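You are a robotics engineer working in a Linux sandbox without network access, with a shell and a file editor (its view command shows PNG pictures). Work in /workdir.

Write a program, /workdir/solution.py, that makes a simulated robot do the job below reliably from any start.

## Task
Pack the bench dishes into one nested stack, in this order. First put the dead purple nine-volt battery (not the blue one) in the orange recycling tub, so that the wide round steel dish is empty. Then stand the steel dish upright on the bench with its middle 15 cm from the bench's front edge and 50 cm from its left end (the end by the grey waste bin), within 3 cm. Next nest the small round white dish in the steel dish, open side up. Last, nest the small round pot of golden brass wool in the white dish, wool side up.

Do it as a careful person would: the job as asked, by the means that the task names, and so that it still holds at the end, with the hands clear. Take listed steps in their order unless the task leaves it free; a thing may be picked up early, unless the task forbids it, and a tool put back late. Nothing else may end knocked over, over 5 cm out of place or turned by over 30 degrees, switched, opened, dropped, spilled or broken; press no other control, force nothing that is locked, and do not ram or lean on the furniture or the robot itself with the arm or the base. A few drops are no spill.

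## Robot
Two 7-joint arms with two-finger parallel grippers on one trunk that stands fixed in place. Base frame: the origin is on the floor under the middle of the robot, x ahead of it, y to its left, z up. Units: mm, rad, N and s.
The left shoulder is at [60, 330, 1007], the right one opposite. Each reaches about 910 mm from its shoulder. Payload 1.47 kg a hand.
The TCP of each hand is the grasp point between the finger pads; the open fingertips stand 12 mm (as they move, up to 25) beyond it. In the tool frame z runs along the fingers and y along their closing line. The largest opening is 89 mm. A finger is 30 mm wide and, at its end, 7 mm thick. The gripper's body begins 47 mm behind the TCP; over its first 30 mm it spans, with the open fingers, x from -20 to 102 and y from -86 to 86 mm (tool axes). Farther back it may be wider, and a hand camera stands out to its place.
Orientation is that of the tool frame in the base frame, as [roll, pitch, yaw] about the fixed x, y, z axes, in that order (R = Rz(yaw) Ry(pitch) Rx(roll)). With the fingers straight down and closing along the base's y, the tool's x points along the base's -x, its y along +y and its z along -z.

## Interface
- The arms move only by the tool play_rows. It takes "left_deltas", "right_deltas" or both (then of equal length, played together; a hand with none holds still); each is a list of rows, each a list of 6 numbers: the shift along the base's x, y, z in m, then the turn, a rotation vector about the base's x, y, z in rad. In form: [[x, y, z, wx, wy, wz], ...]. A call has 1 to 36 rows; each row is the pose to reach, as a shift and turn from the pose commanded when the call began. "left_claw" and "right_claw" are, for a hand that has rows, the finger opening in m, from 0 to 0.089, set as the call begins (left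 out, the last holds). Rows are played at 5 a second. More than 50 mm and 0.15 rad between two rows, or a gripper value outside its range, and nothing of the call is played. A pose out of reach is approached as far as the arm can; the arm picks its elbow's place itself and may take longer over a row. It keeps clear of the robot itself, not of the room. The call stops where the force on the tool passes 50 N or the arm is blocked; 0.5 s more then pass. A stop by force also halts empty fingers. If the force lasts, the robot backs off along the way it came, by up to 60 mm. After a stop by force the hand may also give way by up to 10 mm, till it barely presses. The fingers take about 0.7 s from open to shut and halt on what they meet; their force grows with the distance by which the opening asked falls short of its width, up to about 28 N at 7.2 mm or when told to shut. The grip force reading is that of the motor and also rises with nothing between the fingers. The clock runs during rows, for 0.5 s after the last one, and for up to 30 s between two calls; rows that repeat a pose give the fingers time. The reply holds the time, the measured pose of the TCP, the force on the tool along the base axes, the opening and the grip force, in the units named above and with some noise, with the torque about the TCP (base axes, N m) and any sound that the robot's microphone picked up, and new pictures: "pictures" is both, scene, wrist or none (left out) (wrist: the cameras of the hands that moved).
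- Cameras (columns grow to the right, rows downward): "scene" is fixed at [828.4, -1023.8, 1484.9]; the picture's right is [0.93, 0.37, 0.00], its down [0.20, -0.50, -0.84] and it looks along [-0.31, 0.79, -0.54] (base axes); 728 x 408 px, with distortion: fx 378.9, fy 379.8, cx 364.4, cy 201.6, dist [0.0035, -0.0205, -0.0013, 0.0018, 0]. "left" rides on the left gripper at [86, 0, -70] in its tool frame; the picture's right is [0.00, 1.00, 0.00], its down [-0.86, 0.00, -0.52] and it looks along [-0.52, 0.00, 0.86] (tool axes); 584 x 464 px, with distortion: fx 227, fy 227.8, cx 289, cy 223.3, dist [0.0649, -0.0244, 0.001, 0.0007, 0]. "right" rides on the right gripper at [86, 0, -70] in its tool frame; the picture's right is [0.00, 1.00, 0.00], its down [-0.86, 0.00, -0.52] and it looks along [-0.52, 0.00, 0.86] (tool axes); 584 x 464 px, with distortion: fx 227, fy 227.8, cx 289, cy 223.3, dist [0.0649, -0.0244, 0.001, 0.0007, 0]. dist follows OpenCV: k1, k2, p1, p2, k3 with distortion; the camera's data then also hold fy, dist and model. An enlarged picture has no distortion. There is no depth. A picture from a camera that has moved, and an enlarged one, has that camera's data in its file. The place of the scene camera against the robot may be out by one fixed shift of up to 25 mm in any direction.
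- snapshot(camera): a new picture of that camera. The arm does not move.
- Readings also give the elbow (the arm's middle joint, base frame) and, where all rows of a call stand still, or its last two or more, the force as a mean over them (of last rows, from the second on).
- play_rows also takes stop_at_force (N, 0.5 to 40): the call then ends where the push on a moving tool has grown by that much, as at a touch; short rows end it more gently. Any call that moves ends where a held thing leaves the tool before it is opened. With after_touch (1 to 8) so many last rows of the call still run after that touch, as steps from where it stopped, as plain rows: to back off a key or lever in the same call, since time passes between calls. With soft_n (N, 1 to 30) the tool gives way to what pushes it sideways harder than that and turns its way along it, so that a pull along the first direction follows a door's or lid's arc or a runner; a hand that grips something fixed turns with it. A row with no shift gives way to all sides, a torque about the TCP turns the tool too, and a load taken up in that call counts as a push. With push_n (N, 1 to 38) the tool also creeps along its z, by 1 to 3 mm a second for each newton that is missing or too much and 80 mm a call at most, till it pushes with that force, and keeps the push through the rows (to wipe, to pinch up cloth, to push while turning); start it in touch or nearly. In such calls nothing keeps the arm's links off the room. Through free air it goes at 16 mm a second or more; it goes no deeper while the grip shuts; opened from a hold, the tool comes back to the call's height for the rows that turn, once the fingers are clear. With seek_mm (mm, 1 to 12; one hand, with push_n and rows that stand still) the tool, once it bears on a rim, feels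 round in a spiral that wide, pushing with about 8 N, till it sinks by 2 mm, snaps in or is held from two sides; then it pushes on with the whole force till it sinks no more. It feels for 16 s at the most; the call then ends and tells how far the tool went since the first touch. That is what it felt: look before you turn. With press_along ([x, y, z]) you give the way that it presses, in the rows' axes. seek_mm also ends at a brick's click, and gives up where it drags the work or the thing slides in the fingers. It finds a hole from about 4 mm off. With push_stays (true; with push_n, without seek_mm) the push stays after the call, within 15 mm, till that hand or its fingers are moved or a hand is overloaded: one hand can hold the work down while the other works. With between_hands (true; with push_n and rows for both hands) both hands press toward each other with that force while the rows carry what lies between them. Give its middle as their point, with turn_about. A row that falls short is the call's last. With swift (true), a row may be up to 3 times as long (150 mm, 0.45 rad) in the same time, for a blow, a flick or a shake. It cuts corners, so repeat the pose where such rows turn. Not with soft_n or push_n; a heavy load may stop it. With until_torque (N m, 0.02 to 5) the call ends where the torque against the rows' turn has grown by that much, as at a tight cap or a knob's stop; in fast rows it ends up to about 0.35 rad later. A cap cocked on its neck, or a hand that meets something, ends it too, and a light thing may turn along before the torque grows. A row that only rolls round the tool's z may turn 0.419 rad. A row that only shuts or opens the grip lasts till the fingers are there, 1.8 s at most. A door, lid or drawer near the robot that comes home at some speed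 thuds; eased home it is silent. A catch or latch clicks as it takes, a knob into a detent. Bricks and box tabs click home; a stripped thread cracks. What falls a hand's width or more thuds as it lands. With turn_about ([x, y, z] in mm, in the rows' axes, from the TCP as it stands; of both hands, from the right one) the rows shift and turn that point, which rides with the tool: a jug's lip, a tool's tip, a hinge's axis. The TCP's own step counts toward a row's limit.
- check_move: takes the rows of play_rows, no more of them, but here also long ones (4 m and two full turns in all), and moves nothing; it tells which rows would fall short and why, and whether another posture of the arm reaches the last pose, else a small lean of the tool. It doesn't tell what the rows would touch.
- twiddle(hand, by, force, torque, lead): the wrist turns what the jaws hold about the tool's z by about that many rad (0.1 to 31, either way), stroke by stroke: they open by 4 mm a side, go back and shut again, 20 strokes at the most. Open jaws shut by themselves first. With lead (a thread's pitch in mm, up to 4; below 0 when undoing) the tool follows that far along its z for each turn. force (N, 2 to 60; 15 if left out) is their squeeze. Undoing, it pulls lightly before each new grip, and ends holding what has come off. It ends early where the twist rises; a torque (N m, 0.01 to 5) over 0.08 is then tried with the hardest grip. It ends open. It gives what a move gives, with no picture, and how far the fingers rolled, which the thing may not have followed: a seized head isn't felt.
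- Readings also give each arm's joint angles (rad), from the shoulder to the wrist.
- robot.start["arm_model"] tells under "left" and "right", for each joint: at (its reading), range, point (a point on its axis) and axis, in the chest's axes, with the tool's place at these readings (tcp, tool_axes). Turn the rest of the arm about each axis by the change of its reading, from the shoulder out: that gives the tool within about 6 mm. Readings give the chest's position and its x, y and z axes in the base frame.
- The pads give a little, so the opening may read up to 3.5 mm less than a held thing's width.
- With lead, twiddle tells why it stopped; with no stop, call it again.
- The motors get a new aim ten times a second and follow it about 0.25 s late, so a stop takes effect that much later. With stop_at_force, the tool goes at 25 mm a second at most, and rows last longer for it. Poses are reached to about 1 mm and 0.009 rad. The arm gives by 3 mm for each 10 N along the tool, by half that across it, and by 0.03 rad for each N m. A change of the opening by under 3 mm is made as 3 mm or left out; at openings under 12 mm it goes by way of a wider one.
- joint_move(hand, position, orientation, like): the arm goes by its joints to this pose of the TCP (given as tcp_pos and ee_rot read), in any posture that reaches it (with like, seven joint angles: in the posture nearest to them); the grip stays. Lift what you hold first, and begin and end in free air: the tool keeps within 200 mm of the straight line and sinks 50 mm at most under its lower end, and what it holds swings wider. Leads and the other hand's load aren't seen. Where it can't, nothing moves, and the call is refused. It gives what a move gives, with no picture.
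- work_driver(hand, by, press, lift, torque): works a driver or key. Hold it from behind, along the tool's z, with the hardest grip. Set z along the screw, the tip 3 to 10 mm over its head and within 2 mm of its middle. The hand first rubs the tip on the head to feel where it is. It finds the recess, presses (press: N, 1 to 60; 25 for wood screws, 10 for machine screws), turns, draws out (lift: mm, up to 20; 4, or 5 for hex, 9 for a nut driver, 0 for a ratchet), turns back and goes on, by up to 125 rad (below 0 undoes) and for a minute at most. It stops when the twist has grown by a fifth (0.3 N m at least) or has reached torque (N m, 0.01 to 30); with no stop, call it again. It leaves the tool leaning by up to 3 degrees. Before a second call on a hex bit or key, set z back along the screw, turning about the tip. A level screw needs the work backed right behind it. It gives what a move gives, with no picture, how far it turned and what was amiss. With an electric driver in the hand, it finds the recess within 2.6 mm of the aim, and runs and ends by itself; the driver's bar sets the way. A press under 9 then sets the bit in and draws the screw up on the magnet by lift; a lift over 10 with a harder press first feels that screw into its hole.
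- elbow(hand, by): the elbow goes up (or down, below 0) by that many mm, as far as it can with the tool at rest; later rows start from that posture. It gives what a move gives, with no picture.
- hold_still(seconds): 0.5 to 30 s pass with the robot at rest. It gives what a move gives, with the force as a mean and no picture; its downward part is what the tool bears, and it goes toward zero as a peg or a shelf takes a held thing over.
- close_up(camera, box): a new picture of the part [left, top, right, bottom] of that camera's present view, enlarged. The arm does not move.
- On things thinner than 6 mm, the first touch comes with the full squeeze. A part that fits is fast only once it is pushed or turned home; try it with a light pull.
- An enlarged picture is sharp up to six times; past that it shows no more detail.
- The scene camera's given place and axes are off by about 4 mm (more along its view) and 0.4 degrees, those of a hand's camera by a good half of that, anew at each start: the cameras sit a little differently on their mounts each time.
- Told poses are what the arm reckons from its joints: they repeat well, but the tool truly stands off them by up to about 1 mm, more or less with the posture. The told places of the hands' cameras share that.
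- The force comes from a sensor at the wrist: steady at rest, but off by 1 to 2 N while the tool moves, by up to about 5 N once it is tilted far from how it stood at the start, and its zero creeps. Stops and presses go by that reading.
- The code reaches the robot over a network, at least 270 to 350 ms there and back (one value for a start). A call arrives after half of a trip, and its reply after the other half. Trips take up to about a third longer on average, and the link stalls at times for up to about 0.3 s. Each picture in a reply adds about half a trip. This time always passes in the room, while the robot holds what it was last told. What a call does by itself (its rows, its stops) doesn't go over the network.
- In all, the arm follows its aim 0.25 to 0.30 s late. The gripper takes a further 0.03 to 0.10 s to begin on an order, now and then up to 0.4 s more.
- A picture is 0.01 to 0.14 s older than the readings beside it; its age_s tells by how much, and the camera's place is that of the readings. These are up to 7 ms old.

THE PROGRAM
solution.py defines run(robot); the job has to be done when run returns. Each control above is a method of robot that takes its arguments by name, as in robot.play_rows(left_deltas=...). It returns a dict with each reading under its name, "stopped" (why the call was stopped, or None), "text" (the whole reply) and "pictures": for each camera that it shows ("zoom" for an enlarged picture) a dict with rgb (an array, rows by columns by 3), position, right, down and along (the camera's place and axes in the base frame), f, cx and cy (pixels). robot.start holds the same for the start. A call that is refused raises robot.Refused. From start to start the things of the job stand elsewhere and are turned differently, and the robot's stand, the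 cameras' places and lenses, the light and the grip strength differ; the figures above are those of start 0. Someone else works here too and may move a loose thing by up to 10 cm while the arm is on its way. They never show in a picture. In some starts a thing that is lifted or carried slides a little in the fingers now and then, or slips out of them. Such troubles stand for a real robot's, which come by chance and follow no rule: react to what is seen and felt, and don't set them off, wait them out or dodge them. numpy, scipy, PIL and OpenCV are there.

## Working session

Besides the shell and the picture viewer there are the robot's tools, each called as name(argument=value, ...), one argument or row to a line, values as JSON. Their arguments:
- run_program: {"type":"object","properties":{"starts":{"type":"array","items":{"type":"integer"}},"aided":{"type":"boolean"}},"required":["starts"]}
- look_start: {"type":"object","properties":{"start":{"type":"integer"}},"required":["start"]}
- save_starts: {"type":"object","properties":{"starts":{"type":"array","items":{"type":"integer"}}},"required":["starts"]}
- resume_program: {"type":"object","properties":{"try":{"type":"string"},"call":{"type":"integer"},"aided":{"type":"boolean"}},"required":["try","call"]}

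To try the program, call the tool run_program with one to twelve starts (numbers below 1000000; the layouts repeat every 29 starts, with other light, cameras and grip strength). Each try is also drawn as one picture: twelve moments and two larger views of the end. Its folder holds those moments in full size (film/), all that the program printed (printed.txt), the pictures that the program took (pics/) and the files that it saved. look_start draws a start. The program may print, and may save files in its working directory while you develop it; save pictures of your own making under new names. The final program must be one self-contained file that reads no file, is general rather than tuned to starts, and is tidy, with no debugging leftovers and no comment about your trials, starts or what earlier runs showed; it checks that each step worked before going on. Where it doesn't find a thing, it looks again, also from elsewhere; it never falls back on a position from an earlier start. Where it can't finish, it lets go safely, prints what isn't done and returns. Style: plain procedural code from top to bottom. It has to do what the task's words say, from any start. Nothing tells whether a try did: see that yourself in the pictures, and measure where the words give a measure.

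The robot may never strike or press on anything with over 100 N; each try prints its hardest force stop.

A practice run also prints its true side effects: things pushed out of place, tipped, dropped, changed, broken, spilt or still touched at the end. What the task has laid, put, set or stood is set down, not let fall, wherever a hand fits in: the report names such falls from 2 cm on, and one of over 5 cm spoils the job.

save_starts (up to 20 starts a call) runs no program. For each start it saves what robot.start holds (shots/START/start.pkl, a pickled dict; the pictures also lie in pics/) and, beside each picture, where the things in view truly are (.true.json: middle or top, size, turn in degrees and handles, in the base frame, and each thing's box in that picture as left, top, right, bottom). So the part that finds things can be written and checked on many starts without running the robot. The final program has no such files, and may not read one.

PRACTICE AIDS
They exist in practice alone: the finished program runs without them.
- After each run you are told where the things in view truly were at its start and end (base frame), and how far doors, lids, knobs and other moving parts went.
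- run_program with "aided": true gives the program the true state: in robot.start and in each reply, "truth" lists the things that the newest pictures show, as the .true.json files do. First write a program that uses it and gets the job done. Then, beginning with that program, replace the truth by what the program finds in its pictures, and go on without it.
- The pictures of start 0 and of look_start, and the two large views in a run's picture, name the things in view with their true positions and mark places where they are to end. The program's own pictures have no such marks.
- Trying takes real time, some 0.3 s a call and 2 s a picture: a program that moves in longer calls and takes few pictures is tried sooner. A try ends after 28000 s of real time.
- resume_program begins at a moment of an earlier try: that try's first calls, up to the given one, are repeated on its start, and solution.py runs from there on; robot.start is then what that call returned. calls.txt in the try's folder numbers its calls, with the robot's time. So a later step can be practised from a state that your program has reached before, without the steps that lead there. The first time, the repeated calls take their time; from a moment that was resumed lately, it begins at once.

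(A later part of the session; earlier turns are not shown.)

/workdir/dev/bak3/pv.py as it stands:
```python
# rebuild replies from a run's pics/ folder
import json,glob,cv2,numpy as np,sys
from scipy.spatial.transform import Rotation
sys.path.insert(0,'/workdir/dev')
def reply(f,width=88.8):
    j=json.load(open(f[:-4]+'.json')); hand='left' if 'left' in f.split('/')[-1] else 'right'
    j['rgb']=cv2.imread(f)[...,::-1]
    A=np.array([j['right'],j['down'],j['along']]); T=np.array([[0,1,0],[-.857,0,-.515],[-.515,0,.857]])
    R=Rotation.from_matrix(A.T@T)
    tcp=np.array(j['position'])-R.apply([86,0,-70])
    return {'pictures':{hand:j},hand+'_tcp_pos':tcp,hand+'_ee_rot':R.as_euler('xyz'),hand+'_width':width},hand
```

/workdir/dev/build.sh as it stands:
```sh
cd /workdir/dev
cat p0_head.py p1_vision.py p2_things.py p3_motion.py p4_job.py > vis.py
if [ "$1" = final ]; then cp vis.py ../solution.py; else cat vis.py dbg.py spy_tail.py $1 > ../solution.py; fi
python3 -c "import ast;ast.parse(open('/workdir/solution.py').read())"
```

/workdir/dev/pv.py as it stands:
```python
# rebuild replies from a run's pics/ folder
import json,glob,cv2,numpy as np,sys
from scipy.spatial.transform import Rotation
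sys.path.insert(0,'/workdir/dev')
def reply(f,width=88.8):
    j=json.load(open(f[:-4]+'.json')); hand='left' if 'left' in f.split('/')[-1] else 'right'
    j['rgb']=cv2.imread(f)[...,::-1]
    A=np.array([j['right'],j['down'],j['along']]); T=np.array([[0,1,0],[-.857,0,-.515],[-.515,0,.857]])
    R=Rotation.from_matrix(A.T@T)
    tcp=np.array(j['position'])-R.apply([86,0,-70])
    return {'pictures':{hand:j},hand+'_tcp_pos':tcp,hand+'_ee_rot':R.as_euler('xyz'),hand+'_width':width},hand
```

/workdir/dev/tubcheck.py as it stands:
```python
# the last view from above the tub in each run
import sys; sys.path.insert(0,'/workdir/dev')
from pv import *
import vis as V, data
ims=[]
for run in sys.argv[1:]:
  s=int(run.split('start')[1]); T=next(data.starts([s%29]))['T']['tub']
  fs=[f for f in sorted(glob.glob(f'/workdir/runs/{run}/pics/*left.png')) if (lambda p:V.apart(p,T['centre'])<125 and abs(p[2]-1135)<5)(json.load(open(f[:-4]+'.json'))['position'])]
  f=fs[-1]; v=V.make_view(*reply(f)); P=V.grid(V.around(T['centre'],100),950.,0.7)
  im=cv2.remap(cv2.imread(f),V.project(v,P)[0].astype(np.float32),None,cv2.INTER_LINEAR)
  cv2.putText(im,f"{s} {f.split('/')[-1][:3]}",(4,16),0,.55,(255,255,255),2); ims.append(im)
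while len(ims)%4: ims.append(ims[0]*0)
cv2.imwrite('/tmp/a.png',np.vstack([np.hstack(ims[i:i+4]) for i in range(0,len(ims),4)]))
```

```bash
cd /workdir; sh dev/build.sh final; cmp solution.py dev/final_v3.py && echo same; grep -v '##' runs/022_start1030/log.txt | cut -c1-190 | sed -n '16,125p'
```

```text
same
t57.1 right n17 at [548.5, -330.2, 1177.7] F [-1.6, -0.5, 0.9] w 88.8 g 0.0 j7 0.082  
t59.6 left n8 at [451.8, 442.2, 1043.0] F [-0.2, 0.1, 0.1] w 88.8 g 0.0 j7 -0.061  pic 10
t61.7 left n5 at [468.0, 332.2, 1042.6] F [0.2, 0.6, -0.2] w 88.8 g 0.1 j7 0.213  pic 11
t64.4 left n7 at [501.2, 233.9, 1043.0] F [0.0, 0.3, 0.0] w 88.8 g 0.0 j7 -0.152  pic 12
t66.5 left n5 at [464.5, 129.3, 1042.5] F [-0.4, 0.3, -0.1] w 88.8 g 0.1 j7 0.122  pic 13
t69.8 left n7 at [540.5, 160.4, 996.5] F [0.1, 0.7, -0.5] w 47.6 g 0.0 j7 0.33  pic 14
t72.7 left n9 at [540.9, 159.3, 960.9] F [-0.1, 0.4, 0.3] w 47.6 g 0.1 j7 0.347  
t74.7 left n4 at [540.9, 159.3, 961.0] F [-0.1, 0.3, 0.4] w 26.4 g 23.5 j7 0.347  
        true nine volt battery [540.0, 160.0, 938.0] -90.0 0
t77.2 left n8 at [540.3, 159.4, 1032.8] F [0.3, 0.1, -0.9] w 26.4 g 23.2 j7 0.339  
        true nine volt battery [539.0, 159.0, 1010.0] -90.0 0
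t80.7 left n13 at [519.6, 396.5, 1032.1] F [0.2, 0.2, -0.8] w 26.4 g 22.8 j7 -0.934  pic 15
        true nine volt battery [519.0, 397.0, 1009.0] -135.0 1
t86.2 left n24 at [519.5, 395.6, 951.2] F [-0.1, 0.4, 0.5] w 26.4 g 23.1 j7 -0.944 stopped in row 22 (left hand): the force on the tool changed by as muc 
        true nine volt battery [519.0, 396.0, 928.0] -136.0 0
t87.9 left n4 at [519.4, 395.5, 951.0] F [-0.2, 0.3, 0.1] w 30.4 g 0.1 j7 -0.939  
        true nine volt battery [519.0, 396.0, 928.0] -136.0 0
t90.0 left n6 at [519.6, 395.6, 997.0] F [-0.3, 0.1, -0.1] w 30.4 g 0.1 j7 -0.935  
t93.3 left n12 at [450.2, 441.6, 1042.4] F [-0.2, 0.3, -0.7] w 30.4 g 0.1 j7 -0.131  pic 16
t95.3 left n5 at [466.2, 332.7, 1042.7] F [-0.5, 0.7, -0.3] w 30.4 g 0.0 j7 0.129  pic 17
t99.2 left n7 at [513.0, 266.5, 1042.8] F [-0.5, 0.5, -0.1] w 30.4 g 0.1 j7 -0.279  pic 18
t101.7 left n7 at [451.9, 95.4, 1042.6] F [-0.4, 0.2, -0.2] w 30.4 g 0.1 j7 0.157  pic 19
t105.6 left n14 at [457.9, 191.1, 996.0] F [-0.4, 0.1, 0.1] w 33.5 g 0.0 j7 -1.559  pic 20
        true parts dish [482.0, 190.0, 921.0] -89.0 0
t109.5 left n14 at [512.7, 265.4, 1042.9] F [-0.1, 0.1, -0.4] w 33.5 g 0.0 j7 -0.278  pic 21
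t112.0 left n7 at [451.8, 94.9, 1042.2] F [-0.1, 0.5, 0.1] w 33.5 g 0.1 j7 0.169  pic 22
t114.7 left n8 at [452.3, 296.6, 1042.7] F [-0.3, 0.3, -0.2] w 33.5 g 0.0 j7 -0.298  pic 23
t117.2 left n7 at [394.6, 123.3, 1043.6] F [-0.4, 0.2, -0.1] w 33.5 g 0.0 j7 0.133  pic 24
t120.7 left n12 at [394.0, 184.8, 995.2] F [-0.2, 0.2, -0.2] w 33.5 g 0.0 j7 -0.949  pic 25
t124.2 left n12 at [409.1, 184.7, 945.9] F [-0.3, 0.4, 0.2] w 33.5 g 0.0 j7 -0.929  
t126.3 left n4 at [409.3, 184.7, 946.3] F [1.0, 0.2, 1.4] w 4.4 g 21.5 j7 -0.923  pic 26
        true parts dish [481.0, 190.0, 921.0] -89.0 0
t128.2 left n4 at [408.9, 185.2, 965.0] F [-0.3, 0.1, -2.8] w 4.4 g 21.5 j7 -0.887  
        true parts dish [482.0, 192.0, 940.0] -89.0 1
t130.7 left n13 at [456.9, 24.1, 965.9] F [-0.1, 0.5, 0.0] w 0.0 g 19.2 j7 -0.515 stopped in row 9 (left hand): the held thing left the tool; the comman 
        true parts dish [522.0, 100.0, 921.0] -76.0 0
t132.3 left n4 at [456.9, 24.1, 965.9] F [-0.1, 0.5, 0.3] w 0.0 g 19.1 j7 -0.515  
t134.2 left n4 at [457.0, 24.1, 965.8] F [-0.1, 0.6, 0.3] w 24.1 g 0.1 j7 -0.515  
t136.1 left n5 at [443.8, 23.2, 999.3] F [-0.3, 0.2, -0.4] w 24.1 g 0.1 j7 -0.553  
t139.2 left n11 at [526.5, 138.6, 1042.3] F [-0.5, 0.3, 0.1] w 24.1 g 0.0 j7 -0.258  pic 27
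t141.7 left n7 at [429.3, -13.2, 1043.0] F [-0.3, 0.5, 0.0] w 24.1 g 0.1 j7 0.185  pic 28
t144.4 left n8 at [507.4, 207.6, 1042.7] F [-0.2, 0.1, -0.2] w 24.1 g 0.1 j7 -0.269  pic 29
t146.8 left n7 at [427.3, 46.0, 1042.2] F [-0.4, 0.8, -0.2] w 24.1 g 0.0 j7 0.164  pic 30
t150.4 left n12 at [433.5, 106.2, 996.3] F [-0.5, 0.1, 0.0] w 34.1 g 0.0 j7 -0.983  pic 31
t153.9 left n12 at [449.2, 105.5, 945.1] F [-0.5, 0.5, 0.0] w 34.1 g 0.1 j7 -0.953  
t156.0 left n4 at [449.4, 105.3, 946.0] F [1.1, -0.5, 1.4] w 5.6 g 22.4 j7 -0.939  pic 32
        true parts dish [521.0, 100.0, 921.0] -76.0 0
t157.9 left n4 at [449.5, 105.3, 964.5] F [-0.1, 0.4, -2.4] w 5.6 g 22.0 j7 -0.911  
        true parts dish [522.0, 101.0, 940.0] -75.0 0
t160.4 left n8 at [473.9, -23.7, 965.6] F [0.0, 0.5, -2.4] w 5.6 g 22.6 j7 -0.604  
        true parts dish [547.0, -29.0, 943.0] -75.0 1
t162.7 left n11 at [474.1, -23.7, 944.5] F [-0.1, 0.3, -1.5] w 5.6 g 22.4 j7 -0.567 stopped in row 7 (left hand): the force on the tool changed by as much 
        true parts dish [547.0, -29.0, 922.0] -75.0 1
t164.6 left n4 at [474.1, -23.7, 944.5] F [-0.3, 0.4, 0.0] w 24.1 g 0.1 j7 -0.567  
        true parts dish [548.0, -29.0, 921.0] -75.0 0
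t166.8 left n7 at [453.3, -21.5, 995.5] F [-0.2, 0.7, -0.3] w 24.1 g 0.2 j7 -0.63  
t169.9 left n11 at [551.2, 80.2, 1042.7] F [-0.5, 0.1, -0.1] w 24.1 g 0.1 j7 -0.213  pic 33
t172.4 left n7 at [443.2, -65.9, 1042.6] F [0.0, 0.5, 0.2] w 24.1 g 0.0 j7 0.222  pic 34
t175.9 left n12 at [549.0, 286.1, 1177.5] F [-0.2, -0.1, -0.4] w 24.1 g 0.0 j7 -0.002  
t179.2 right n12 at [448.0, 16.2, 1042.6] F [-1.8, -0.4, 1.2] w 88.8 g 0.1 j7 0.232  pic 35
t181.7 right n7 at [543.0, -138.1, 1042.9] F [-2.0, -0.4, 1.0] w 88.8 g 0.1 j7 -0.213  pic 36
t184.0 right n6 at [407.4, -136.4, 1042.6] F [-1.9, -0.3, 1.4] w 88.8 g 0.1 j7 0.36  pic 37
t186.5 right n7 at [457.3, -309.1, 1042.4] F [-1.7, -0.5, 1.1] w 88.8 g 0.1 j7 -0.054  pic 38
t190.7 right n15 at [418.9, -226.3, 995.2] F [-2.5, -0.6, 1.4] w 33.5 g 0.0 j7 1.525  pic 39
t194.4 right n13 at [440.9, -220.8, 939.8] F [-2.5, -0.7, 1.6] w 33.5 g 0.0 j7 1.51  
t196.4 right n4 at [441.0, -220.8, 940.3] F [-1.4, -1.0, 2.7] w 6.8 g 22.7 j7 1.51  pic 40
        true oil dish [489.0, -206.0, 916.0] 53.0 0
t199.2 right n8 at [440.7, -219.6, 1000.8] F [-2.3, -0.9, 0.2] w 6.8 g 23.3 j7 1.531  
        true oil dish [489.0, -206.0, 976.0] 52.0 1
t202.2 right n11 at [497.5, -43.9, 1001.4] F [-2.4, -0.6, 0.4] w 6.0 g 22.5 j7 1.99  pic 41
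        true oil dish [547.0, -29.0, 969.0] 55.0 2
t206.0 right n20 at [497.7, -43.9, 960.6] F [-2.1, -0.7, 1.8] w 6.0 g 22.5 j7 2.054 stopped in row 13 (right hand): the force on the tool changed by as mu 
        true oil dish [548.0, -29.0, 930.0] 55.0 0
t207.8 right n4 at [496.9, -44.4, 960.5] F [-2.3, -0.5, 1.3] w 14.8 g 0.0 j7 2.035  
t209.9 right n6 at [483.9, -48.8, 995.4] F [-2.3, -0.4, 1.2] w 14.8 g 0.1 j7 1.977  
t214.2 right n17 at [446.8, 14.3, 1042.5] F [-1.6, -0.4, 1.1] w 14.8 g 0.0 j7 0.202  pic 42
t216.7 right n7 at [542.3, -138.7, 1042.7] F [-1.5, -0.5, 1.4] w 14.8 g 0.1 j7 -0.243  pic 43
t219.4 right n7 at [447.3, 14.7, 1042.9] F [-1.9, -0.3, 1.2] w 14.8 g 0.1 j7 0.197  pic 44
t221.9 right n7 at [541.9, -140.1, 1041.8] F [-2.1, -0.4, 1.1] w 14.8 g 0.0 j7 -0.244  pic 45
t225.4 right n11 at [590.6, -419.4, 1042.9] F [-1.4, -0.7, 0.7] w 14.8 g 0.1 j7 0.232  pic 46
t227.9 right n7 at [531.7, -590.1, 1043.1] F [-1.3, -0.7, 0.8] w 14.8 g 0.0 j7 -0.223  pic 47
t230.7 right n6 at [620.6, -524.1, 997.1] F [-0.5, 0.0, 0.5] w 85.2 g 0.0 j7 -0.056  pic 48
t234.6 right n14 at [619.5, -524.6, 933.8] F [0.0, -0.1, 0.4] w 85.2 g 0.0 j7 -0.063  
t236.5 right n4 at [619.5, -524.6, 934.0] F [-0.5, -0.6, 0.1] w 63.6 g 23.1 j7 -0.063  pic 49
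t239.2 right n8 at [619.4, -525.3, 998.3] F [-0.2, -0.2, -1.3] w 63.6 g 23.0 j7 -0.056  
        true brass wool pot [621.0, -525.0, 977.0] 24.0 0
t245.1 right n25 at [546.7, -29.7, 997.5] F [-0.4, -0.3, -1.3] w 63.2 g 22.5 j7 0.915  pic 50
        true brass wool pot [548.0, -29.0, 971.0] 25.0 0
t247.1 right n18 at [547.2, -29.6, 981.6] F [-0.5, -0.3, -0.1] w 0.0 g 16.9 j7 0.916 stopped in row 5 (right hand): the held thing left the tool; the comma 
        true brass wool pot [549.0, -29.0, 934.0] 26.0 0
t248.8 right n4 at [547.4, -29.6, 981.2] F [-0.4, -0.5, 0.4] w 0.0 g 17.0 j7 0.916  
t251.1 right n4 at [547.3, -29.6, 981.2] F [-0.3, -0.3, 0.3] w 69.2 g 0.1 j7 0.916  
t252.9 right n5 at [547.0, -29.9, 1017.0] F [-0.5, -0.4, 0.4] w 69.2 g 0.1 j7 0.915  
t256.0 right n11 at [447.5, 14.5, 1042.3] F [-1.6, -0.5, 0.8] w 69.2 g 0.1 j7 0.216  pic 51
t258.5 right n7 at [542.3, -138.5, 1042.8] F [-1.8, -0.3, 1.1] w 69.2 g 0.1 j7 -0.234  pic 52
t260.5 left n4 at [549.0, 285.9, 1177.3] F [-0.5, 0.5, 0.1] w 24.1 g 0.0 j7 -0.002  
t262.0 left n3 at [549.0, 285.9, 1177.3] F [-0.4, 0.5, 0.1] w 24.1 g 0.0 j7 -0.002  
t263.7 right n4 at [542.3, -138.4, 1042.8] F [-1.9, -0.5, 1.1] w 69.2 g 0.1 j7 -0.234  
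t266.2 right n8 at [547.9, -330.3, 1177.8] F [-1.5, -0.6, 1.0] w 69.2 g 0.1 j7 0.016  
```

run_program(
  starts=[1036,1037,1038,1039,1040,1041,1042,1043,1044,1045,1046,1047],
)

```text
start 1036: the program ran to its end; ended at 283 s after 92 calls; force stops 0; side effects: none; picture: runs/023_start1036/film.png
truly, at the start (base frame, mm): nine volt battery middle [590.0, 160.0, 938.0], turned -90.0 degrees; battery recycling tub middle [489.0, 396.0, 930.0], turned 66.0 degrees; parts dish middle [590.0, 160.0, 921.0], turned -90.0 degrees; bare bench front top [590.0, -120.0, 900.0], turned -90.0 degrees; oil dish middle [550.0, -183.0, 916.0], turned -83.0 degrees; brass wool pot middle [534.0, -426.0, 913.0], turned -24.0 degrees
truly, at the end (base frame, mm): battery recycling tub middle [489.0, 396.0, 930.0], turned 66.0 degrees; parts dish middle [597.0, -29.0, 921.0], turned -89.0 degrees; bare bench front top [590.0, -120.0, 900.0], turned -90.0 degrees; oil dish middle [592.0, -31.0, 930.0], turned -84.0 degrees; brass wool pot middle [593.0, -31.0, 934.0], turned -23.0 degrees; solder spool middle [770.0, -330.0, 917.0], turned -150.0 degrees; grimy bridge cover middle [775.0, 200.0, 908.0], turned -78.0 degrees; wiring block middle [780.0, -235.0, 916.0], turned -90.0 degrees; spare pickup middle [780.0, 100.0, 908.0], turned -82.0 degrees; nine volt battery middle [760.0, 35.0, 924.0], turned -90.0 degrees; black probe lead middle [805.0, -152.0, 903.0]; grimy knob middle [850.0, 170.0, 910.0], turned -90.0 degrees; iron cord middle [805.0, -529.0, 906.0]
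truly, parts that move: cleaner start button slides from 0 (shut) to 3 (open) mm: -0 at the start, -0 to -0 on the way, -0 at the end; heat dial turns from 0 (shut) to 240 (open) degrees: 0 at the start, 0 to 0 on the way, 0 at the end; soldering station switch turns from -22 (shut) to 22 (open) degrees: -22 at the start, -22 to -22 on the way, -22 at the end; meter dial turns from 0 (shut) to 100 (open) degrees: 0 at the start, 0 to 0 on the way, 0 at the end
The purple battery slipped out of the fingers.
The white dish wasn't gripped where it was seen; looking again.
Done: the battery is in the tub, and the three dishes stand nested on their spot.

start 1037: the program ran to its end; ended at 311 s after 109 calls; force stops 0; side effects: none; picture: runs/023_start1037/film.png
truly, at the start (base frame, mm): nine volt battery middle [590.0, 160.0, 938.0], turned -90.0 degrees; battery recycling tub middle [505.0, 417.0, 930.0], turned -9.0 degrees; parts dish middle [590.0, 160.0, 921.0], turned -90.0 degrees; bare bench front top [590.0, -120.0, 900.0], turned -90.0 degrees; oil dish middle [518.0, -242.0, 916.0], turned 70.0 degrees; brass wool pot middle [541.0, -480.0, 913.0], turned 5.0 degrees
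truly, at the end (base frame, mm): nine volt battery middle [505.0, 417.0, 928.0], turned -16.0 degrees; battery recycling tub middle [506.0, 417.0, 930.0], turned -9.0 degrees; parts dish middle [596.0, -24.0, 921.0], turned -81.0 degrees; bare bench front top [590.0, -120.0, 900.0], turned -90.0 degrees; oil dish middle [596.0, -27.0, 930.0], turned 70.0 degrees; brass wool pot middle [596.0, -26.0, 934.0], turned 7.0 degrees; solder spool middle [770.0, -330.0, 917.0], turned -150.0 degrees; grimy bridge cover middle [775.0, 200.0, 908.0], turned -78.0 degrees; wiring block middle [780.0, -235.0, 916.0], turned -90.0 degrees; spare pickup middle [780.0, 100.0, 908.0], turned -82.0 degrees; rusty screw middle [851.0, 265.0, 903.0], turned -90.0 degrees; nine volt battery middle [760.0, 35.0, 924.0], turned -90.0 degrees; rusty screw middle [860.0, 253.0, 903.0], turned -70.0 degrees; black probe lead middle [805.0, -152.0, 903.0]; grimy knob middle [850.0, 170.0, 910.0], turned -90.0 degrees; iron cord middle [805.0, -529.0, 906.0]
truly, parts that move: cleaner start button slides from 0 (shut) to 3 (open) mm: -0 at the start, -0 to -0 on the way, -0 at the end; heat dial turns from 0 (shut) to 240 (open) degrees: 0 at the start, 0 to 0 on the way, 0 at the end; soldering station switch turns from -22 (shut) to 22 (open) degrees: -22 at the start, -22 to -22 on the way, -22 at the end; meter dial turns from 0 (shut) to 100 (open) degrees: 0 at the start, 0 to 0 on the way, 0 at the end
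The purple battery slipped out of the fingers.
The purple battery slipped out of the fingers.
The steel dish wasn't gripped where it was seen; looking again.
The steel dish slipped out of the fingers.
Done: the battery is in the tub, and the three dishes stand nested on their spot.

start 1038: the program ran to its end; ended at 235 s after 75 calls; force stops 0; side effects: none; picture: runs/023_start1038/film.png
truly, at the start (base frame, mm): nine volt battery middle [590.0, 160.0, 938.0], turned -90.0 degrees; battery recycling tub middle [553.0, 404.0, 930.0], turned 50.0 degrees; parts dish middle [590.0, 160.0, 921.0], turned -90.0 degrees; bare bench front top [590.0, -120.0, 900.0], turned -90.0 degrees; oil dish middle [526.0, -186.0, 916.0], turned 10.0 degrees; brass wool pot middle [555.0, -330.0, 913.0], turned 50.0 degrees
truly, at the end (base frame, mm): nine volt battery middle [554.0, 404.0, 928.0], turned -135.0 degrees; battery recycling tub middle [553.0, 404.0, 930.0], turned 50.0 degrees; parts dish middle [597.0, -29.0, 921.0], turned -89.0 degrees; bare bench front top [590.0, -120.0, 900.0], turned -90.0 degrees; oil dish middle [595.0, -31.0, 930.0], turned 5.0 degrees; brass wool pot middle [595.0, -31.0, 934.0], turned 48.0 degrees; solder spool middle [770.0, -330.0, 917.0], turned -150.0 degrees; grimy bridge cover middle [775.0, 200.0, 908.0], turned -78.0 degrees; wiring block middle [780.0, -235.0, 916.0], turned -90.0 degrees; spare pickup middle [780.0, 100.0, 908.0], turned -82.0 degrees; rusty screw middle [851.0, 265.0, 903.0], turned -90.0 degrees; black probe lead middle [805.0, -152.0, 903.0]; nine volt battery middle [760.0, 35.0, 924.0], turned -90.0 degrees; rusty screw middle [860.0, 253.0, 903.0], turned -70.0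 degrees; grimy knob middle [850.0, 170.0, 910.0], turned -90.0 degrees; iron cord middle [805.0, -529.0, 906.0]
truly, parts that move: cleaner start button slides from 0 (shut) to 3 (open) mm: -0 at the start, -0 to -0 on the way, -0 at the end; heat dial turns from 0 (shut) to 240 (open) degrees: 0 at the start, 0 to 0 on the way, 0 at the end; soldering station switch turns from -22 (shut) to 22 (open) degrees: -22 at the start, -22 to -22 on the way, -22 at the end; meter dial turns from 0 (shut) to 100 (open) degrees: 0 at the start, 0 to 0 on the way, 0 at the end
The white dish wasn't gripped where it was seen; looking again.
Done: the battery is in the tub, and the three dishes stand nested on their spot.

start 1039: the program ran to its end; ended at 217 s after 70 calls; force stops 0; side effects: none; picture: runs/023_start1039/film.png
truly, at the start (base frame, mm): nine volt battery middle [590.0, 110.0, 938.0], turned -90.0 degrees; battery recycling tub middle [713.0, 258.0, 930.0], turned 68.0 degrees; parts dish middle [590.0, 110.0, 921.0], turned -90.0 degrees; bare bench front top [590.0, -170.0, 900.0], turned -90.0 degrees; oil dish middle [563.0, -364.0, 916.0], turned -122.0 degrees; brass wool pot middle [598.0, -506.0, 913.0], turned 131.0 degrees
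truly, at the end (base frame, mm): nine volt battery middle [714.0, 258.0, 928.0], turned -105.0 degrees; battery recycling tub middle [713.0, 258.0, 930.0], turned 68.0 degrees; parts dish middle [598.0, -79.0, 921.0], turned -90.0 degrees; bare bench front top [590.0, -170.0, 900.0], turned -90.0 degrees; oil dish middle [594.0, -81.0, 930.0], turned -123.0 degrees; brass wool pot middle [595.0, -83.0, 934.0], turned 132.0 degrees; solder spool middle [770.0, -380.0, 917.0], turned -150.0 degrees; wiring block middle [780.0, -285.0, 916.0], turned -90.0 degrees; grimy bridge cover middle [775.0, 150.0, 908.0], turned -78.0 degrees; black probe lead middle [805.0, -202.0, 903.0]; rusty screw middle [851.0, 215.0, 903.0], turned -90.0 degrees; rusty screw middle [860.0, 203.0, 903.0], turned -70.0 degrees; spare pickup middle [780.0, 50.0, 908.0], turned -82.0 degrees; grimy knob middle [850.0, 120.0, 910.0], turned -90.0 degrees; red probe lead middle [803.0, -105.0, 903.0]; iron cord middle [805.0, -579.0, 906.0]
truly, parts that move: cleaner start button slides from 0 (shut) to 3 (open) mm: -0 at the start, -0 to -0 on the way, -0 at the end; heat dial turns from 0 (shut) to 240 (open) degrees: 0 at the start, 0 to 0 on the way, 0 at the end; ultrasonic cleaner lid turns from 0 (shut) to 98 (open) degrees: -0 at the start, -0 to -0 on the way, -0 at the end; meter dial turns from 0 (shut) to 100 (open) degrees: 0 at the start, 0 to 0 on the way, 0 at the end; soldering station switch turns from -22 (shut) to 22 (open) degrees: -22 at the start, -22 to -22 on the way, -22 at the end
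Done: the battery is in the tub, and the three dishes stand nested on their spot.

start 1040: the program ran to its end; ended at 222 s after 70 calls; force stops 0; side effects: none; picture: runs/023_start1040/film.png
truly, at the start (base frame, mm): nine volt battery middle [640.0, 110.0, 938.0], turned -90.0 degrees; battery recycling tub middle [528.0, 288.0, 930.0], turned 70.0 degrees; parts dish middle [640.0, 110.0, 921.0], turned -90.0 degrees; bare bench front top [640.0, -170.0, 900.0], turned -90.0 degrees; oil dish middle [575.0, -248.0, 916.0], turned 144.0 degrees; brass wool pot middle [578.0, -545.0, 913.0], turned 124.0 degrees
truly, at the end (base frame, mm): nine volt battery middle [529.0, 287.0, 928.0], turned -105.0 degrees; battery recycling tub middle [528.0, 288.0, 930.0], turned 70.0 degrees; parts dish middle [644.0, -79.0, 921.0], turned -90.0 degrees; bare bench front top [640.0, -170.0, 900.0], turned -90.0 degrees; oil dish middle [643.0, -79.0, 930.0], turned 143.0 degrees; brass wool pot middle [642.0, -79.0, 934.0], turned 125.0 degrees; solder spool middle [820.0, -380.0, 917.0], turned -150.0 degrees; wiring block middle [830.0, -285.0, 916.0], turned -90.0 degrees; grimy bridge cover middle [825.0, 150.0, 908.0], turned -78.0 degrees; black probe lead middle [855.0, -202.0, 903.0]
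truly, parts that move: cleaner start button slides from 0 (shut) to 3 (open) mm: -0 at the start, -0 to -0 on the way, -0 at the end; heat dial turns from 0 (shut) to 240 (open) degrees: 0 at the start, 0 to 0 on the way, 0 at the end; meter dial turns from 0 (shut) to 100 (open) degrees: 0 at the start, 0 to 0 on the way, 0 at the end; soldering station switch turns from -22 (shut) to 22 (open) degrees: -22 at the start, -22 to -22 on the way, -22 at the end
Done: the battery is in the tub, and the three dishes stand nested on their spot.

start 1041: the program ran to its end; ended at 221 s after 70 calls; force stops 0; side effects: none; picture: runs/023_start1041/film.png
truly, at the start (base frame, mm): nine volt battery middle [640.0, 110.0, 938.0], turned -90.0 degrees; battery recycling tub middle [701.0, 331.0, 930.0], turned 99.0 degrees; parts dish middle [640.0, 110.0, 921.0], turned -90.0 degrees; bare bench front top [640.0, -170.0, 900.0], turned -90.0 degrees; oil dish middle [583.0, -363.0, 916.0], turned 133.0 degrees; brass wool pot middle [715.0, -391.0, 913.0], turned 3.0 degrees
truly, at the end (base frame, mm): battery recycling tub middle [701.0, 331.0, 930.0], turned 98.0 degrees; parts dish middle [644.0, -79.0, 921.0], turned -89.0 degrees; bare bench front top [640.0, -170.0, 900.0], turned -90.0 degrees; oil dish middle [642.0, -81.0, 930.0], turned 133.0 degrees; brass wool pot middle [641.0, -82.0, 934.0], turned 4.0 degrees; solder spool middle [820.0, -380.0, 917.0], turned -150.0 degrees; wiring block middle [830.0, -285.0, 916.0], turned -90.0 degrees; grimy bridge cover middle [825.0, 150.0, 908.0], turned -78.0 degrees; black probe lead middle [855.0, -202.0, 903.0]
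truly, parts that move: cleaner start button slides from 0 (shut) to 3 (open) mm: -0 at the start, -0 to -0 on the way, -0 at the end; heat dial turns from 0 (shut) to 240 (open) degrees: 0 at the start, 0 to 0 on the way, 0 at the end; ultrasonic cleaner lid turns from 0 (shut) to 98 (open) degrees: -0 at the start, -0 to -0 on the way, -0 at the end; meter dial turns from 0 (shut) to 100 (open) degrees: 0 at the start, 0 to 0 on the way, 0 at the end; soldering station switch turns from -22 (shut) to 22 (open) degrees: -22 at the start, -22 to -22 on the way, -22 at the end; fume fan switch turns from -22 (shut) to 22 (open) degrees: -22 at the start, -22 to -22 on the way, -22 at the end
Done: the battery is in the tub, and the three dishes stand nested on their spot.

start 1042: the program ran to its end; ended at 238 s after 75 calls; force stops 0; side effects: none; picture: runs/023_start1042/film.png
truly, at the start (base frame, mm): nine volt battery middle [590.0, 160.0, 938.0], turned -90.0 degrees; battery recycling tub middle [558.0, 429.0, 930.0], turned 88.0 degrees; parts dish middle [590.0, 160.0, 921.0], turned -90.0 degrees; bare bench front top [590.0, -120.0, 900.0], turned -90.0 degrees; oil dish middle [547.0, -250.0, 916.0], turned 32.0 degrees; brass wool pot middle [630.0, -521.0, 913.0], turned 55.0 degrees
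truly, at the end (base frame, mm): nine volt battery middle [559.0, 430.0, 928.0], turned -92.0 degrees; battery recycling tub middle [558.0, 429.0, 930.0], turned 89.0 degrees; parts dish middle [591.0, -28.0, 921.0], turned -88.0 degrees; bare bench front top [590.0, -120.0, 900.0], turned -90.0 degrees; oil dish middle [587.0, -27.0, 930.0], turned 34.0 degrees; brass wool pot middle [587.0, -27.0, 934.0], turned 61.0 degrees; solder spool middle [770.0, -330.0, 917.0], turned -150.0 degrees; grimy bridge cover middle [775.0, 200.0, 908.0], turned -78.0 degrees; wiring block middle [780.0, -235.0, 916.0], turned -90.0 degrees; spare pickup middle [780.0, 100.0, 908.0], turned -82.0 degrees; rusty screw middle [851.0, 265.0, 903.0], turned -90.0 degrees; black probe lead middle [805.0, -152.0, 903.0]; nine volt battery middle [760.0, 35.0, 924.0], turned -90.0 degrees; rusty screw middle [860.0, 253.0, 903.0], turned -70.0 degrees; grimy knob middle [850.0, 170.0, 910.0], turned -90.0 degrees; iron cord middle [805.0, -529.0, 906.0]
truly, parts that move: cleaner start button slides from 0 (shut) to 3 (open) mm: -0 at the start, -0 to -0 on the way, -0 at the end; heat dial turns from 0 (shut) to 240 (open) degrees: 0 at the start, 0 to 0 on the way, 0 at the end; soldering station switch turns from -22 (shut) to 22 (open) degrees: -22 at the start, -22 to -22 on the way, -22 at the end
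The steel dish wasn't gripped where it was seen; looking again.
Done: the battery is in the tub, and the three dishes stand nested on their spot.

start 1043: the program ran to its end; ended at 264 s after 80 calls; force stops 0; side effects: none; picture: runs/023_start1043/film.png
truly, at the start (base frame, mm): nine volt battery middle [590.0, 160.0, 938.0], turned -90.0 degrees; battery recycling tub middle [656.0, 383.0, 930.0], turned -75.0 degrees; parts dish middle [590.0, 160.0, 921.0], turned -90.0 degrees; bare bench front top [590.0, -120.0, 900.0], turned -90.0 degrees; oil dish middle [548.0, -243.0, 916.0], turned 52.0 degrees; brass wool pot middle [595.0, -393.0, 913.0], turned -100.0 degrees
truly, at the end (base frame, mm): nine volt battery middle [656.0, 383.0, 928.0], turned -76.0 degrees; battery recycling tub middle [656.0, 383.0, 930.0], turned -75.0 degrees; parts dish middle [597.0, -29.0, 921.0], turned -89.0 degrees; bare bench front top [590.0, -120.0, 900.0], turned -90.0 degrees; oil dish middle [596.0, -30.0, 930.0], turned 53.0 degrees; brass wool pot middle [594.0, -30.0, 934.0], turned -100.0 degrees; solder spool middle [770.0, -330.0, 917.0], turned -150.0 degrees; grimy bridge cover middle [775.0, 200.0, 908.0], turned -78.0 degrees; wiring block middle [780.0, -235.0, 916.0], turned -90.0 degrees; spare pickup middle [780.0, 100.0, 908.0], turned -82.0 degrees; rusty screw middle [851.0, 265.0, 903.0], turned -90.0 degrees; black probe lead middle [805.0, -152.0, 903.0]; rusty screw middle [860.0, 253.0, 903.0], turned -70.0 degrees; nine volt battery middle [760.0, 35.0, 924.0], turned -90.0 degrees; grimy knob middle [850.0, 170.0, 910.0], turned -90.0 degrees; iron cord middle [805.0, -529.0, 906.0]
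truly, parts that move: cleaner start button slides from 0 (shut) to 3 (open) mm: -0 at the start, -0 to -0 on the way, -0 at the end; heat dial turns from 0 (shut) to 240 (open) degrees: 0 at the start, 0 to 0 on the way, 0 at the end; soldering station switch turns from -22 (shut) to 22 (open) degrees: -22 at the start, -22 to -22 on the way, -22 at the end; meter dial turns from 0 (shut) to 100 (open) degrees: 0 at the start, 0 to 0 on the way, 0 at the end
Done: the battery is in the tub, and the three dishes stand nested on their spot.

start 1044: the program ran to its end; ended at 234 s after 77 calls; force stops 0; side effects: none; picture: runs/023_start1044/film.png
truly, at the start (base frame, mm): nine volt battery middle [590.0, 160.0, 938.0], turned -90.0 degrees; battery recycling tub middle [566.0, 334.0, 930.0], turned -176.0 degrees; parts dish middle [590.0, 160.0, 921.0], turned -90.0 degrees; bare bench front top [590.0, -120.0, 900.0], turned -90.0 degrees; oil dish middle [540.0, -210.0, 916.0], turned 145.0 degrees; brass wool pot middle [662.0, -193.0, 913.0], turned -161.0 degrees
truly, at the end (base frame, mm): nine volt battery middle [567.0, 334.0, 928.0], turned -90.0 degrees; battery recycling tub middle [566.0, 334.0, 930.0], turned -176.0 degrees; parts dish middle [598.0, -29.0, 921.0], turned -90.0 degrees; bare bench front top [590.0, -120.0, 900.0], turned -90.0 degrees; oil dish middle [597.0, -33.0, 930.0], turned 145.0 degrees; brass wool pot middle [597.0, -33.0, 934.0], turned -159.0 degrees; solder spool middle [770.0, -330.0, 917.0], turned -150.0 degrees; grimy bridge cover middle [775.0, 200.0, 908.0], turned -78.0 degrees; wiring block middle [780.0, -235.0, 916.0], turned -90.0 degrees; spare pickup middle [780.0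, 100.0, 908.0], turned -82.0 degrees; rusty screw middle [851.0, 265.0, 903.0], turned -90.0 degrees; black probe lead middle [805.0, -152.0, 903.0]; rusty screw middle [860.0, 253.0, 903.0], turned -70.0 degrees; nine volt battery middle [760.0, 35.0, 924.0], turned -90.0 degrees; grimy knob middle [850.0, 170.0, 910.0], turned -90.0 degrees; iron cord middle [805.0, -529.0, 906.0]
truly, parts that move: cleaner start button slides from 0 (shut) to 3 (open) mm: -0 at the start, -0 to -0 on the way, -0 at the end; heat dial turns from 0 (shut) to 240 (open) degrees: 0 at the start, 0 to 0 on the way, 0 at the end; soldering station switch turns from -22 (shut) to 22 (open) degrees: -22 at the start, -22 to -22 on the way, -22 at the end; meter dial turns from 0 (shut) to 100 (open) degrees: 0 at the start, 0 to 0 on the way, 0 at the end
The white dish wasn't gripped where it was seen; looking again.
Done: the battery is in the tub, and the three dishes stand nested on their spot.

start 1045: the program ran to its end; ended at 213 s after 70 calls; force stops 0; side effects: none; picture: runs/023_start1045/film.png
truly, at the start (base frame, mm): nine volt battery middle [640.0, 160.0, 938.0], turned -90.0 degrees; battery recycling tub middle [732.0, 337.0, 930.0], turned 176.0 degrees; parts dish middle [640.0, 160.0, 921.0], turned -90.0 degrees; bare bench front top [640.0, -120.0, 900.0], turned -90.0 degrees; oil dish middle [582.0, -186.0, 916.0], turned -169.0 degrees; brass wool pot middle [654.0, -314.0, 913.0], turned 31.0 degrees
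truly, at the end (base frame, mm): nine volt battery middle [732.0, 336.0, 928.0], turned 0.0 degrees; battery recycling tub middle [732.0, 337.0, 930.0], turned 176.0 degrees; parts dish middle [646.0, -28.0, 921.0], turned -90.0 degrees; bare bench front top [640.0, -120.0, 900.0], turned -90.0 degrees; oil dish middle [644.0, -28.0, 930.0], turned -168.0 degrees; brass wool pot middle [644.0, -29.0, 934.0], turned 30.0 degrees; solder spool middle [820.0, -330.0, 917.0], turned -150.0 degrees; grimy bridge cover middle [825.0, 200.0, 908.0], turned -78.0 degrees; wiring block middle [830.0, -235.0, 916.0], turned -90.0 degrees; spare pickup middle [830.0, 100.0, 908.0], turned -82.0 degrees; nine volt battery middle [810.0, 35.0, 924.0], turned -90.0 degrees; black probe lead middle [855.0, -152.0, 903.0]
truly, parts that move: cleaner start button slides from 0 (shut) to 3 (open) mm: -0 at the start, -0 to -0 on the way, -0 at the end; heat dial turns from 0 (shut) to 240 (open) degrees: 0 at the start, 0 to 0 on the way, 0 at the end; soldering station switch turns from -22 (shut) to 22 (open) degrees: -22 at the start, -22 to -22 on the way, -22 at the end; ultrasonic cleaner lid turns from 0 (shut) to 98 (open) degrees: -0 at the start, -0 to -0 on the way, -0 at the end; meter dial turns from 0 (shut) to 100 (open) degrees: 0 at the start, 0 to 0 on the way, 0 at the end
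Done: the battery is in the tub, and the three dishes stand nested on their spot.

start 1046: the program ran to its end; ended at 217 s after 70 calls; force stops 0; side effects: none; picture: runs/023_start1046/film.png
truly, at the start (base frame, mm): nine volt battery middle [590.0, 110.0, 938.0], turned -90.0 degrees; battery recycling tub middle [500.0, 359.0, 930.0], turned 64.0 degrees; parts dish middle [590.0, 110.0, 921.0], turned -90.0 degrees; bare bench front top [590.0, -170.0, 900.0], turned -90.0 degrees; oil dish middle [571.0, -235.0, 916.0], turned 154.0 degrees; brass wool pot middle [530.0, -361.0, 913.0], turned 11.0 degrees
truly, at the end (base frame, mm): nine volt battery middle [500.0, 359.0, 928.0], turned -120.0 degrees; battery recycling tub middle [500.0, 359.0, 930.0], turned 64.0 degrees; parts dish middle [595.0, -78.0, 921.0], turned -89.0 degrees; bare bench front top [590.0, -170.0, 900.0], turned -90.0 degrees; oil dish middle [592.0, -79.0, 930.0], turned 156.0 degrees; brass wool pot middle [593.0, -79.0, 934.0], turned 12.0 degrees; solder spool middle [770.0, -380.0, 917.0], turned -150.0 degrees; wiring block middle [780.0, -285.0, 916.0], turned -90.0 degrees; grimy bridge cover middle [775.0, 150.0, 908.0], turned -78.0 degrees; black probe lead middle [805.0, -202.0, 903.0]; spare pickup middle [780.0, 50.0, 908.0], turned -82.0 degrees; grimy knob middle [850.0, 120.0, 910.0], turned -90.0 degrees; red probe lead middle [803.0, -106.0, 903.0]; nine volt battery middle [760.0, -15.0, 924.0], turned -90.0 degrees; iron cord middle [805.0, -579.0, 906.0]
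truly, parts that move: cleaner start button slides from 0 (shut) to 3 (open) mm: -0 at the start, -0 to -0 on the way, -0 at the end; heat dial turns from 0 (shut) to 240 (open) degrees: 0 at the start, 0 to 0 on the way, 0 at the end; ultrasonic cleaner lid turns from 0 (shut) to 98 (open) degrees: -0 at the start, -0 to -0 on the way, -0 at the end; meter dial turns from 0 (shut) to 100 (open) degrees: 0 at the start, 0 to 0 on the way, 0 at the end
Done: the battery is in the tub, and the three dishes stand nested on their spot.

start 1047: the program ran to its end; ended at 249 s after 81 calls; force stops 0; side effects: none; picture: runs/023_start1047/film.png
truly, at the start (base frame, mm): nine volt battery middle [640.0, 160.0, 938.0], turned -90.0 degrees; battery recycling tub middle [687.0, 338.0, 930.0], turned -26.0 degrees; parts dish middle [640.0, 160.0, 921.0], turned -90.0 degrees; bare bench front top [640.0, -120.0, 900.0], turned -90.0 degrees; oil dish middle [571.0, -311.0, 916.0], turned -91.0 degrees; brass wool pot middle [563.0, -428.0, 913.0], turned 112.0 degrees
truly, at the end (base frame, mm): nine volt battery middle [688.0, 340.0, 928.0], turned -31.0 degrees; battery recycling tub middle [687.0, 338.0, 930.0], turned -26.0 degrees; parts dish middle [648.0, -23.0, 921.0], turned -79.0 degrees; bare bench front top [640.0, -120.0, 900.0], turned -90.0 degrees; oil dish middle [650.0, -23.0, 930.0], turned -88.0 degrees; brass wool pot middle [650.0, -25.0, 934.0], turned 117.0 degrees; solder spool middle [820.0, -330.0, 917.0], turned -150.0 degrees; grimy bridge cover middle [825.0, 200.0, 908.0], turned -78.0 degrees; wiring block middle [830.0, -235.0, 916.0], turned -90.0 degrees; spare pickup middle [830.0, 100.0,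 908.0], turned -82.0 degrees; nine volt battery middle [810.0, 35.0, 924.0], turned -90.0 degrees; rusty screw middle [901.0, 265.0, 903.0], turned -90.0 degrees; black probe lead middle [855.0, -152.0, 903.0]
truly, parts that move: cleaner start button slides from 0 (shut) to 3 (open) mm: -0 at the start, -0 to -0 on the way, -0 at the end; heat dial turns from 0 (shut) to 240 (open) degrees: 0 at the start, 0 to 0 on the way, 0 at the end; soldering station switch turns from -22 (shut) to 22 (open) degrees: -22 at the start, -22 to -22 on the way, -22 at the end; meter dial turns from 0 (shut) to 100 (open) degrees: 0 at the start, 0 to 0 on the way, 0 at the end
The brass wool pot wasn't gripped where it was seen; looking again.
Done: the battery is in the tub, and the three dishes stand nested on their spot.
```

```bash
cd /workdir; python3 dev/tubcheck.py 023_start1036 023_start1041 023_start1043 023_start1047; cmp solution.py runs/023_start1047/solution.py && echo "solution.py is the tested file"; grep -nE 'open\(|pickle|truth|log\(|start [0-9]|trial|debug|imwrite' solution.py; awk 'length>120' solution.py | wc -l; python3 - <<'E'
import ast
t=ast.parse(open('/workdir/solution.py').read())
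used={n.id for n in ast.walk(t) if isinstance(n,ast.Name) and isinstance(n.ctx,ast.Load)}
defs=[n.name for n in t.body if isinstance(n,ast.FunctionDef)]+[x.id for n in t.body if isinstance(n,ast.Assign) for x in ast.walk(n.targets[0]) if isinstance(x,ast.Name)]
print('unused:',[d for d in defs if d not in used])
E
cat runs/02[13]_*/printed.txt | sed 's/\.\([A-Z]\)/.\n\1/g' | grep -o "slipped out\|wasn't gripped\|put back\|fallen over\|Done\|Stopped" | sort | uniq -c; grep -l slipped runs/02[13]_*/printed.txt; grep -l "wasn't gripped" runs/02[13]_*/printed.txt | wc -l
```

```text
solution.py is the tested file
93:    log = np.log(rgb + 10)
0
unused: ['run']
     24 Done
      9 slipped out
      9 wasn't gripped
runs/021_start1030/printed.txt
runs/021_start1032/printed.txt
runs/023_start1036/printed.txt
runs/023_start1037/printed.txt
9
```

View /tmp/a.png

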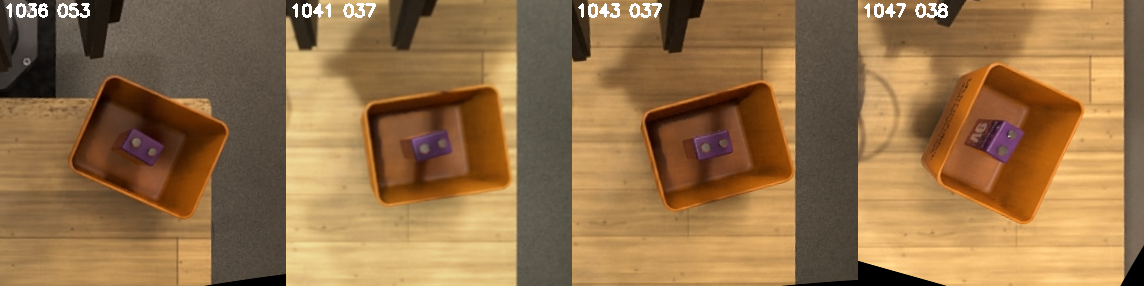

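View /workdir/runs/023_start1047/film.png

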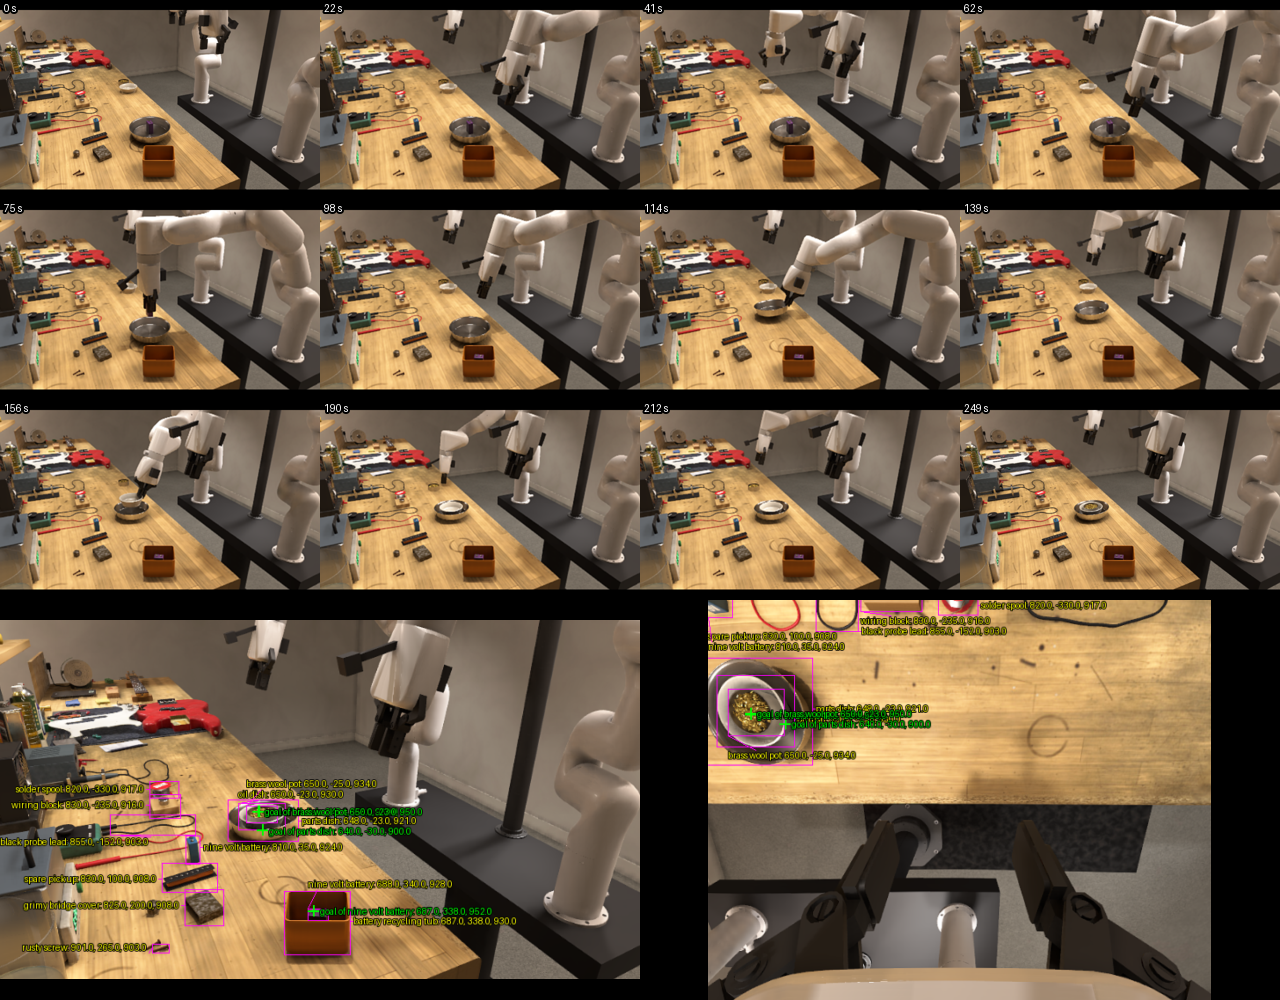

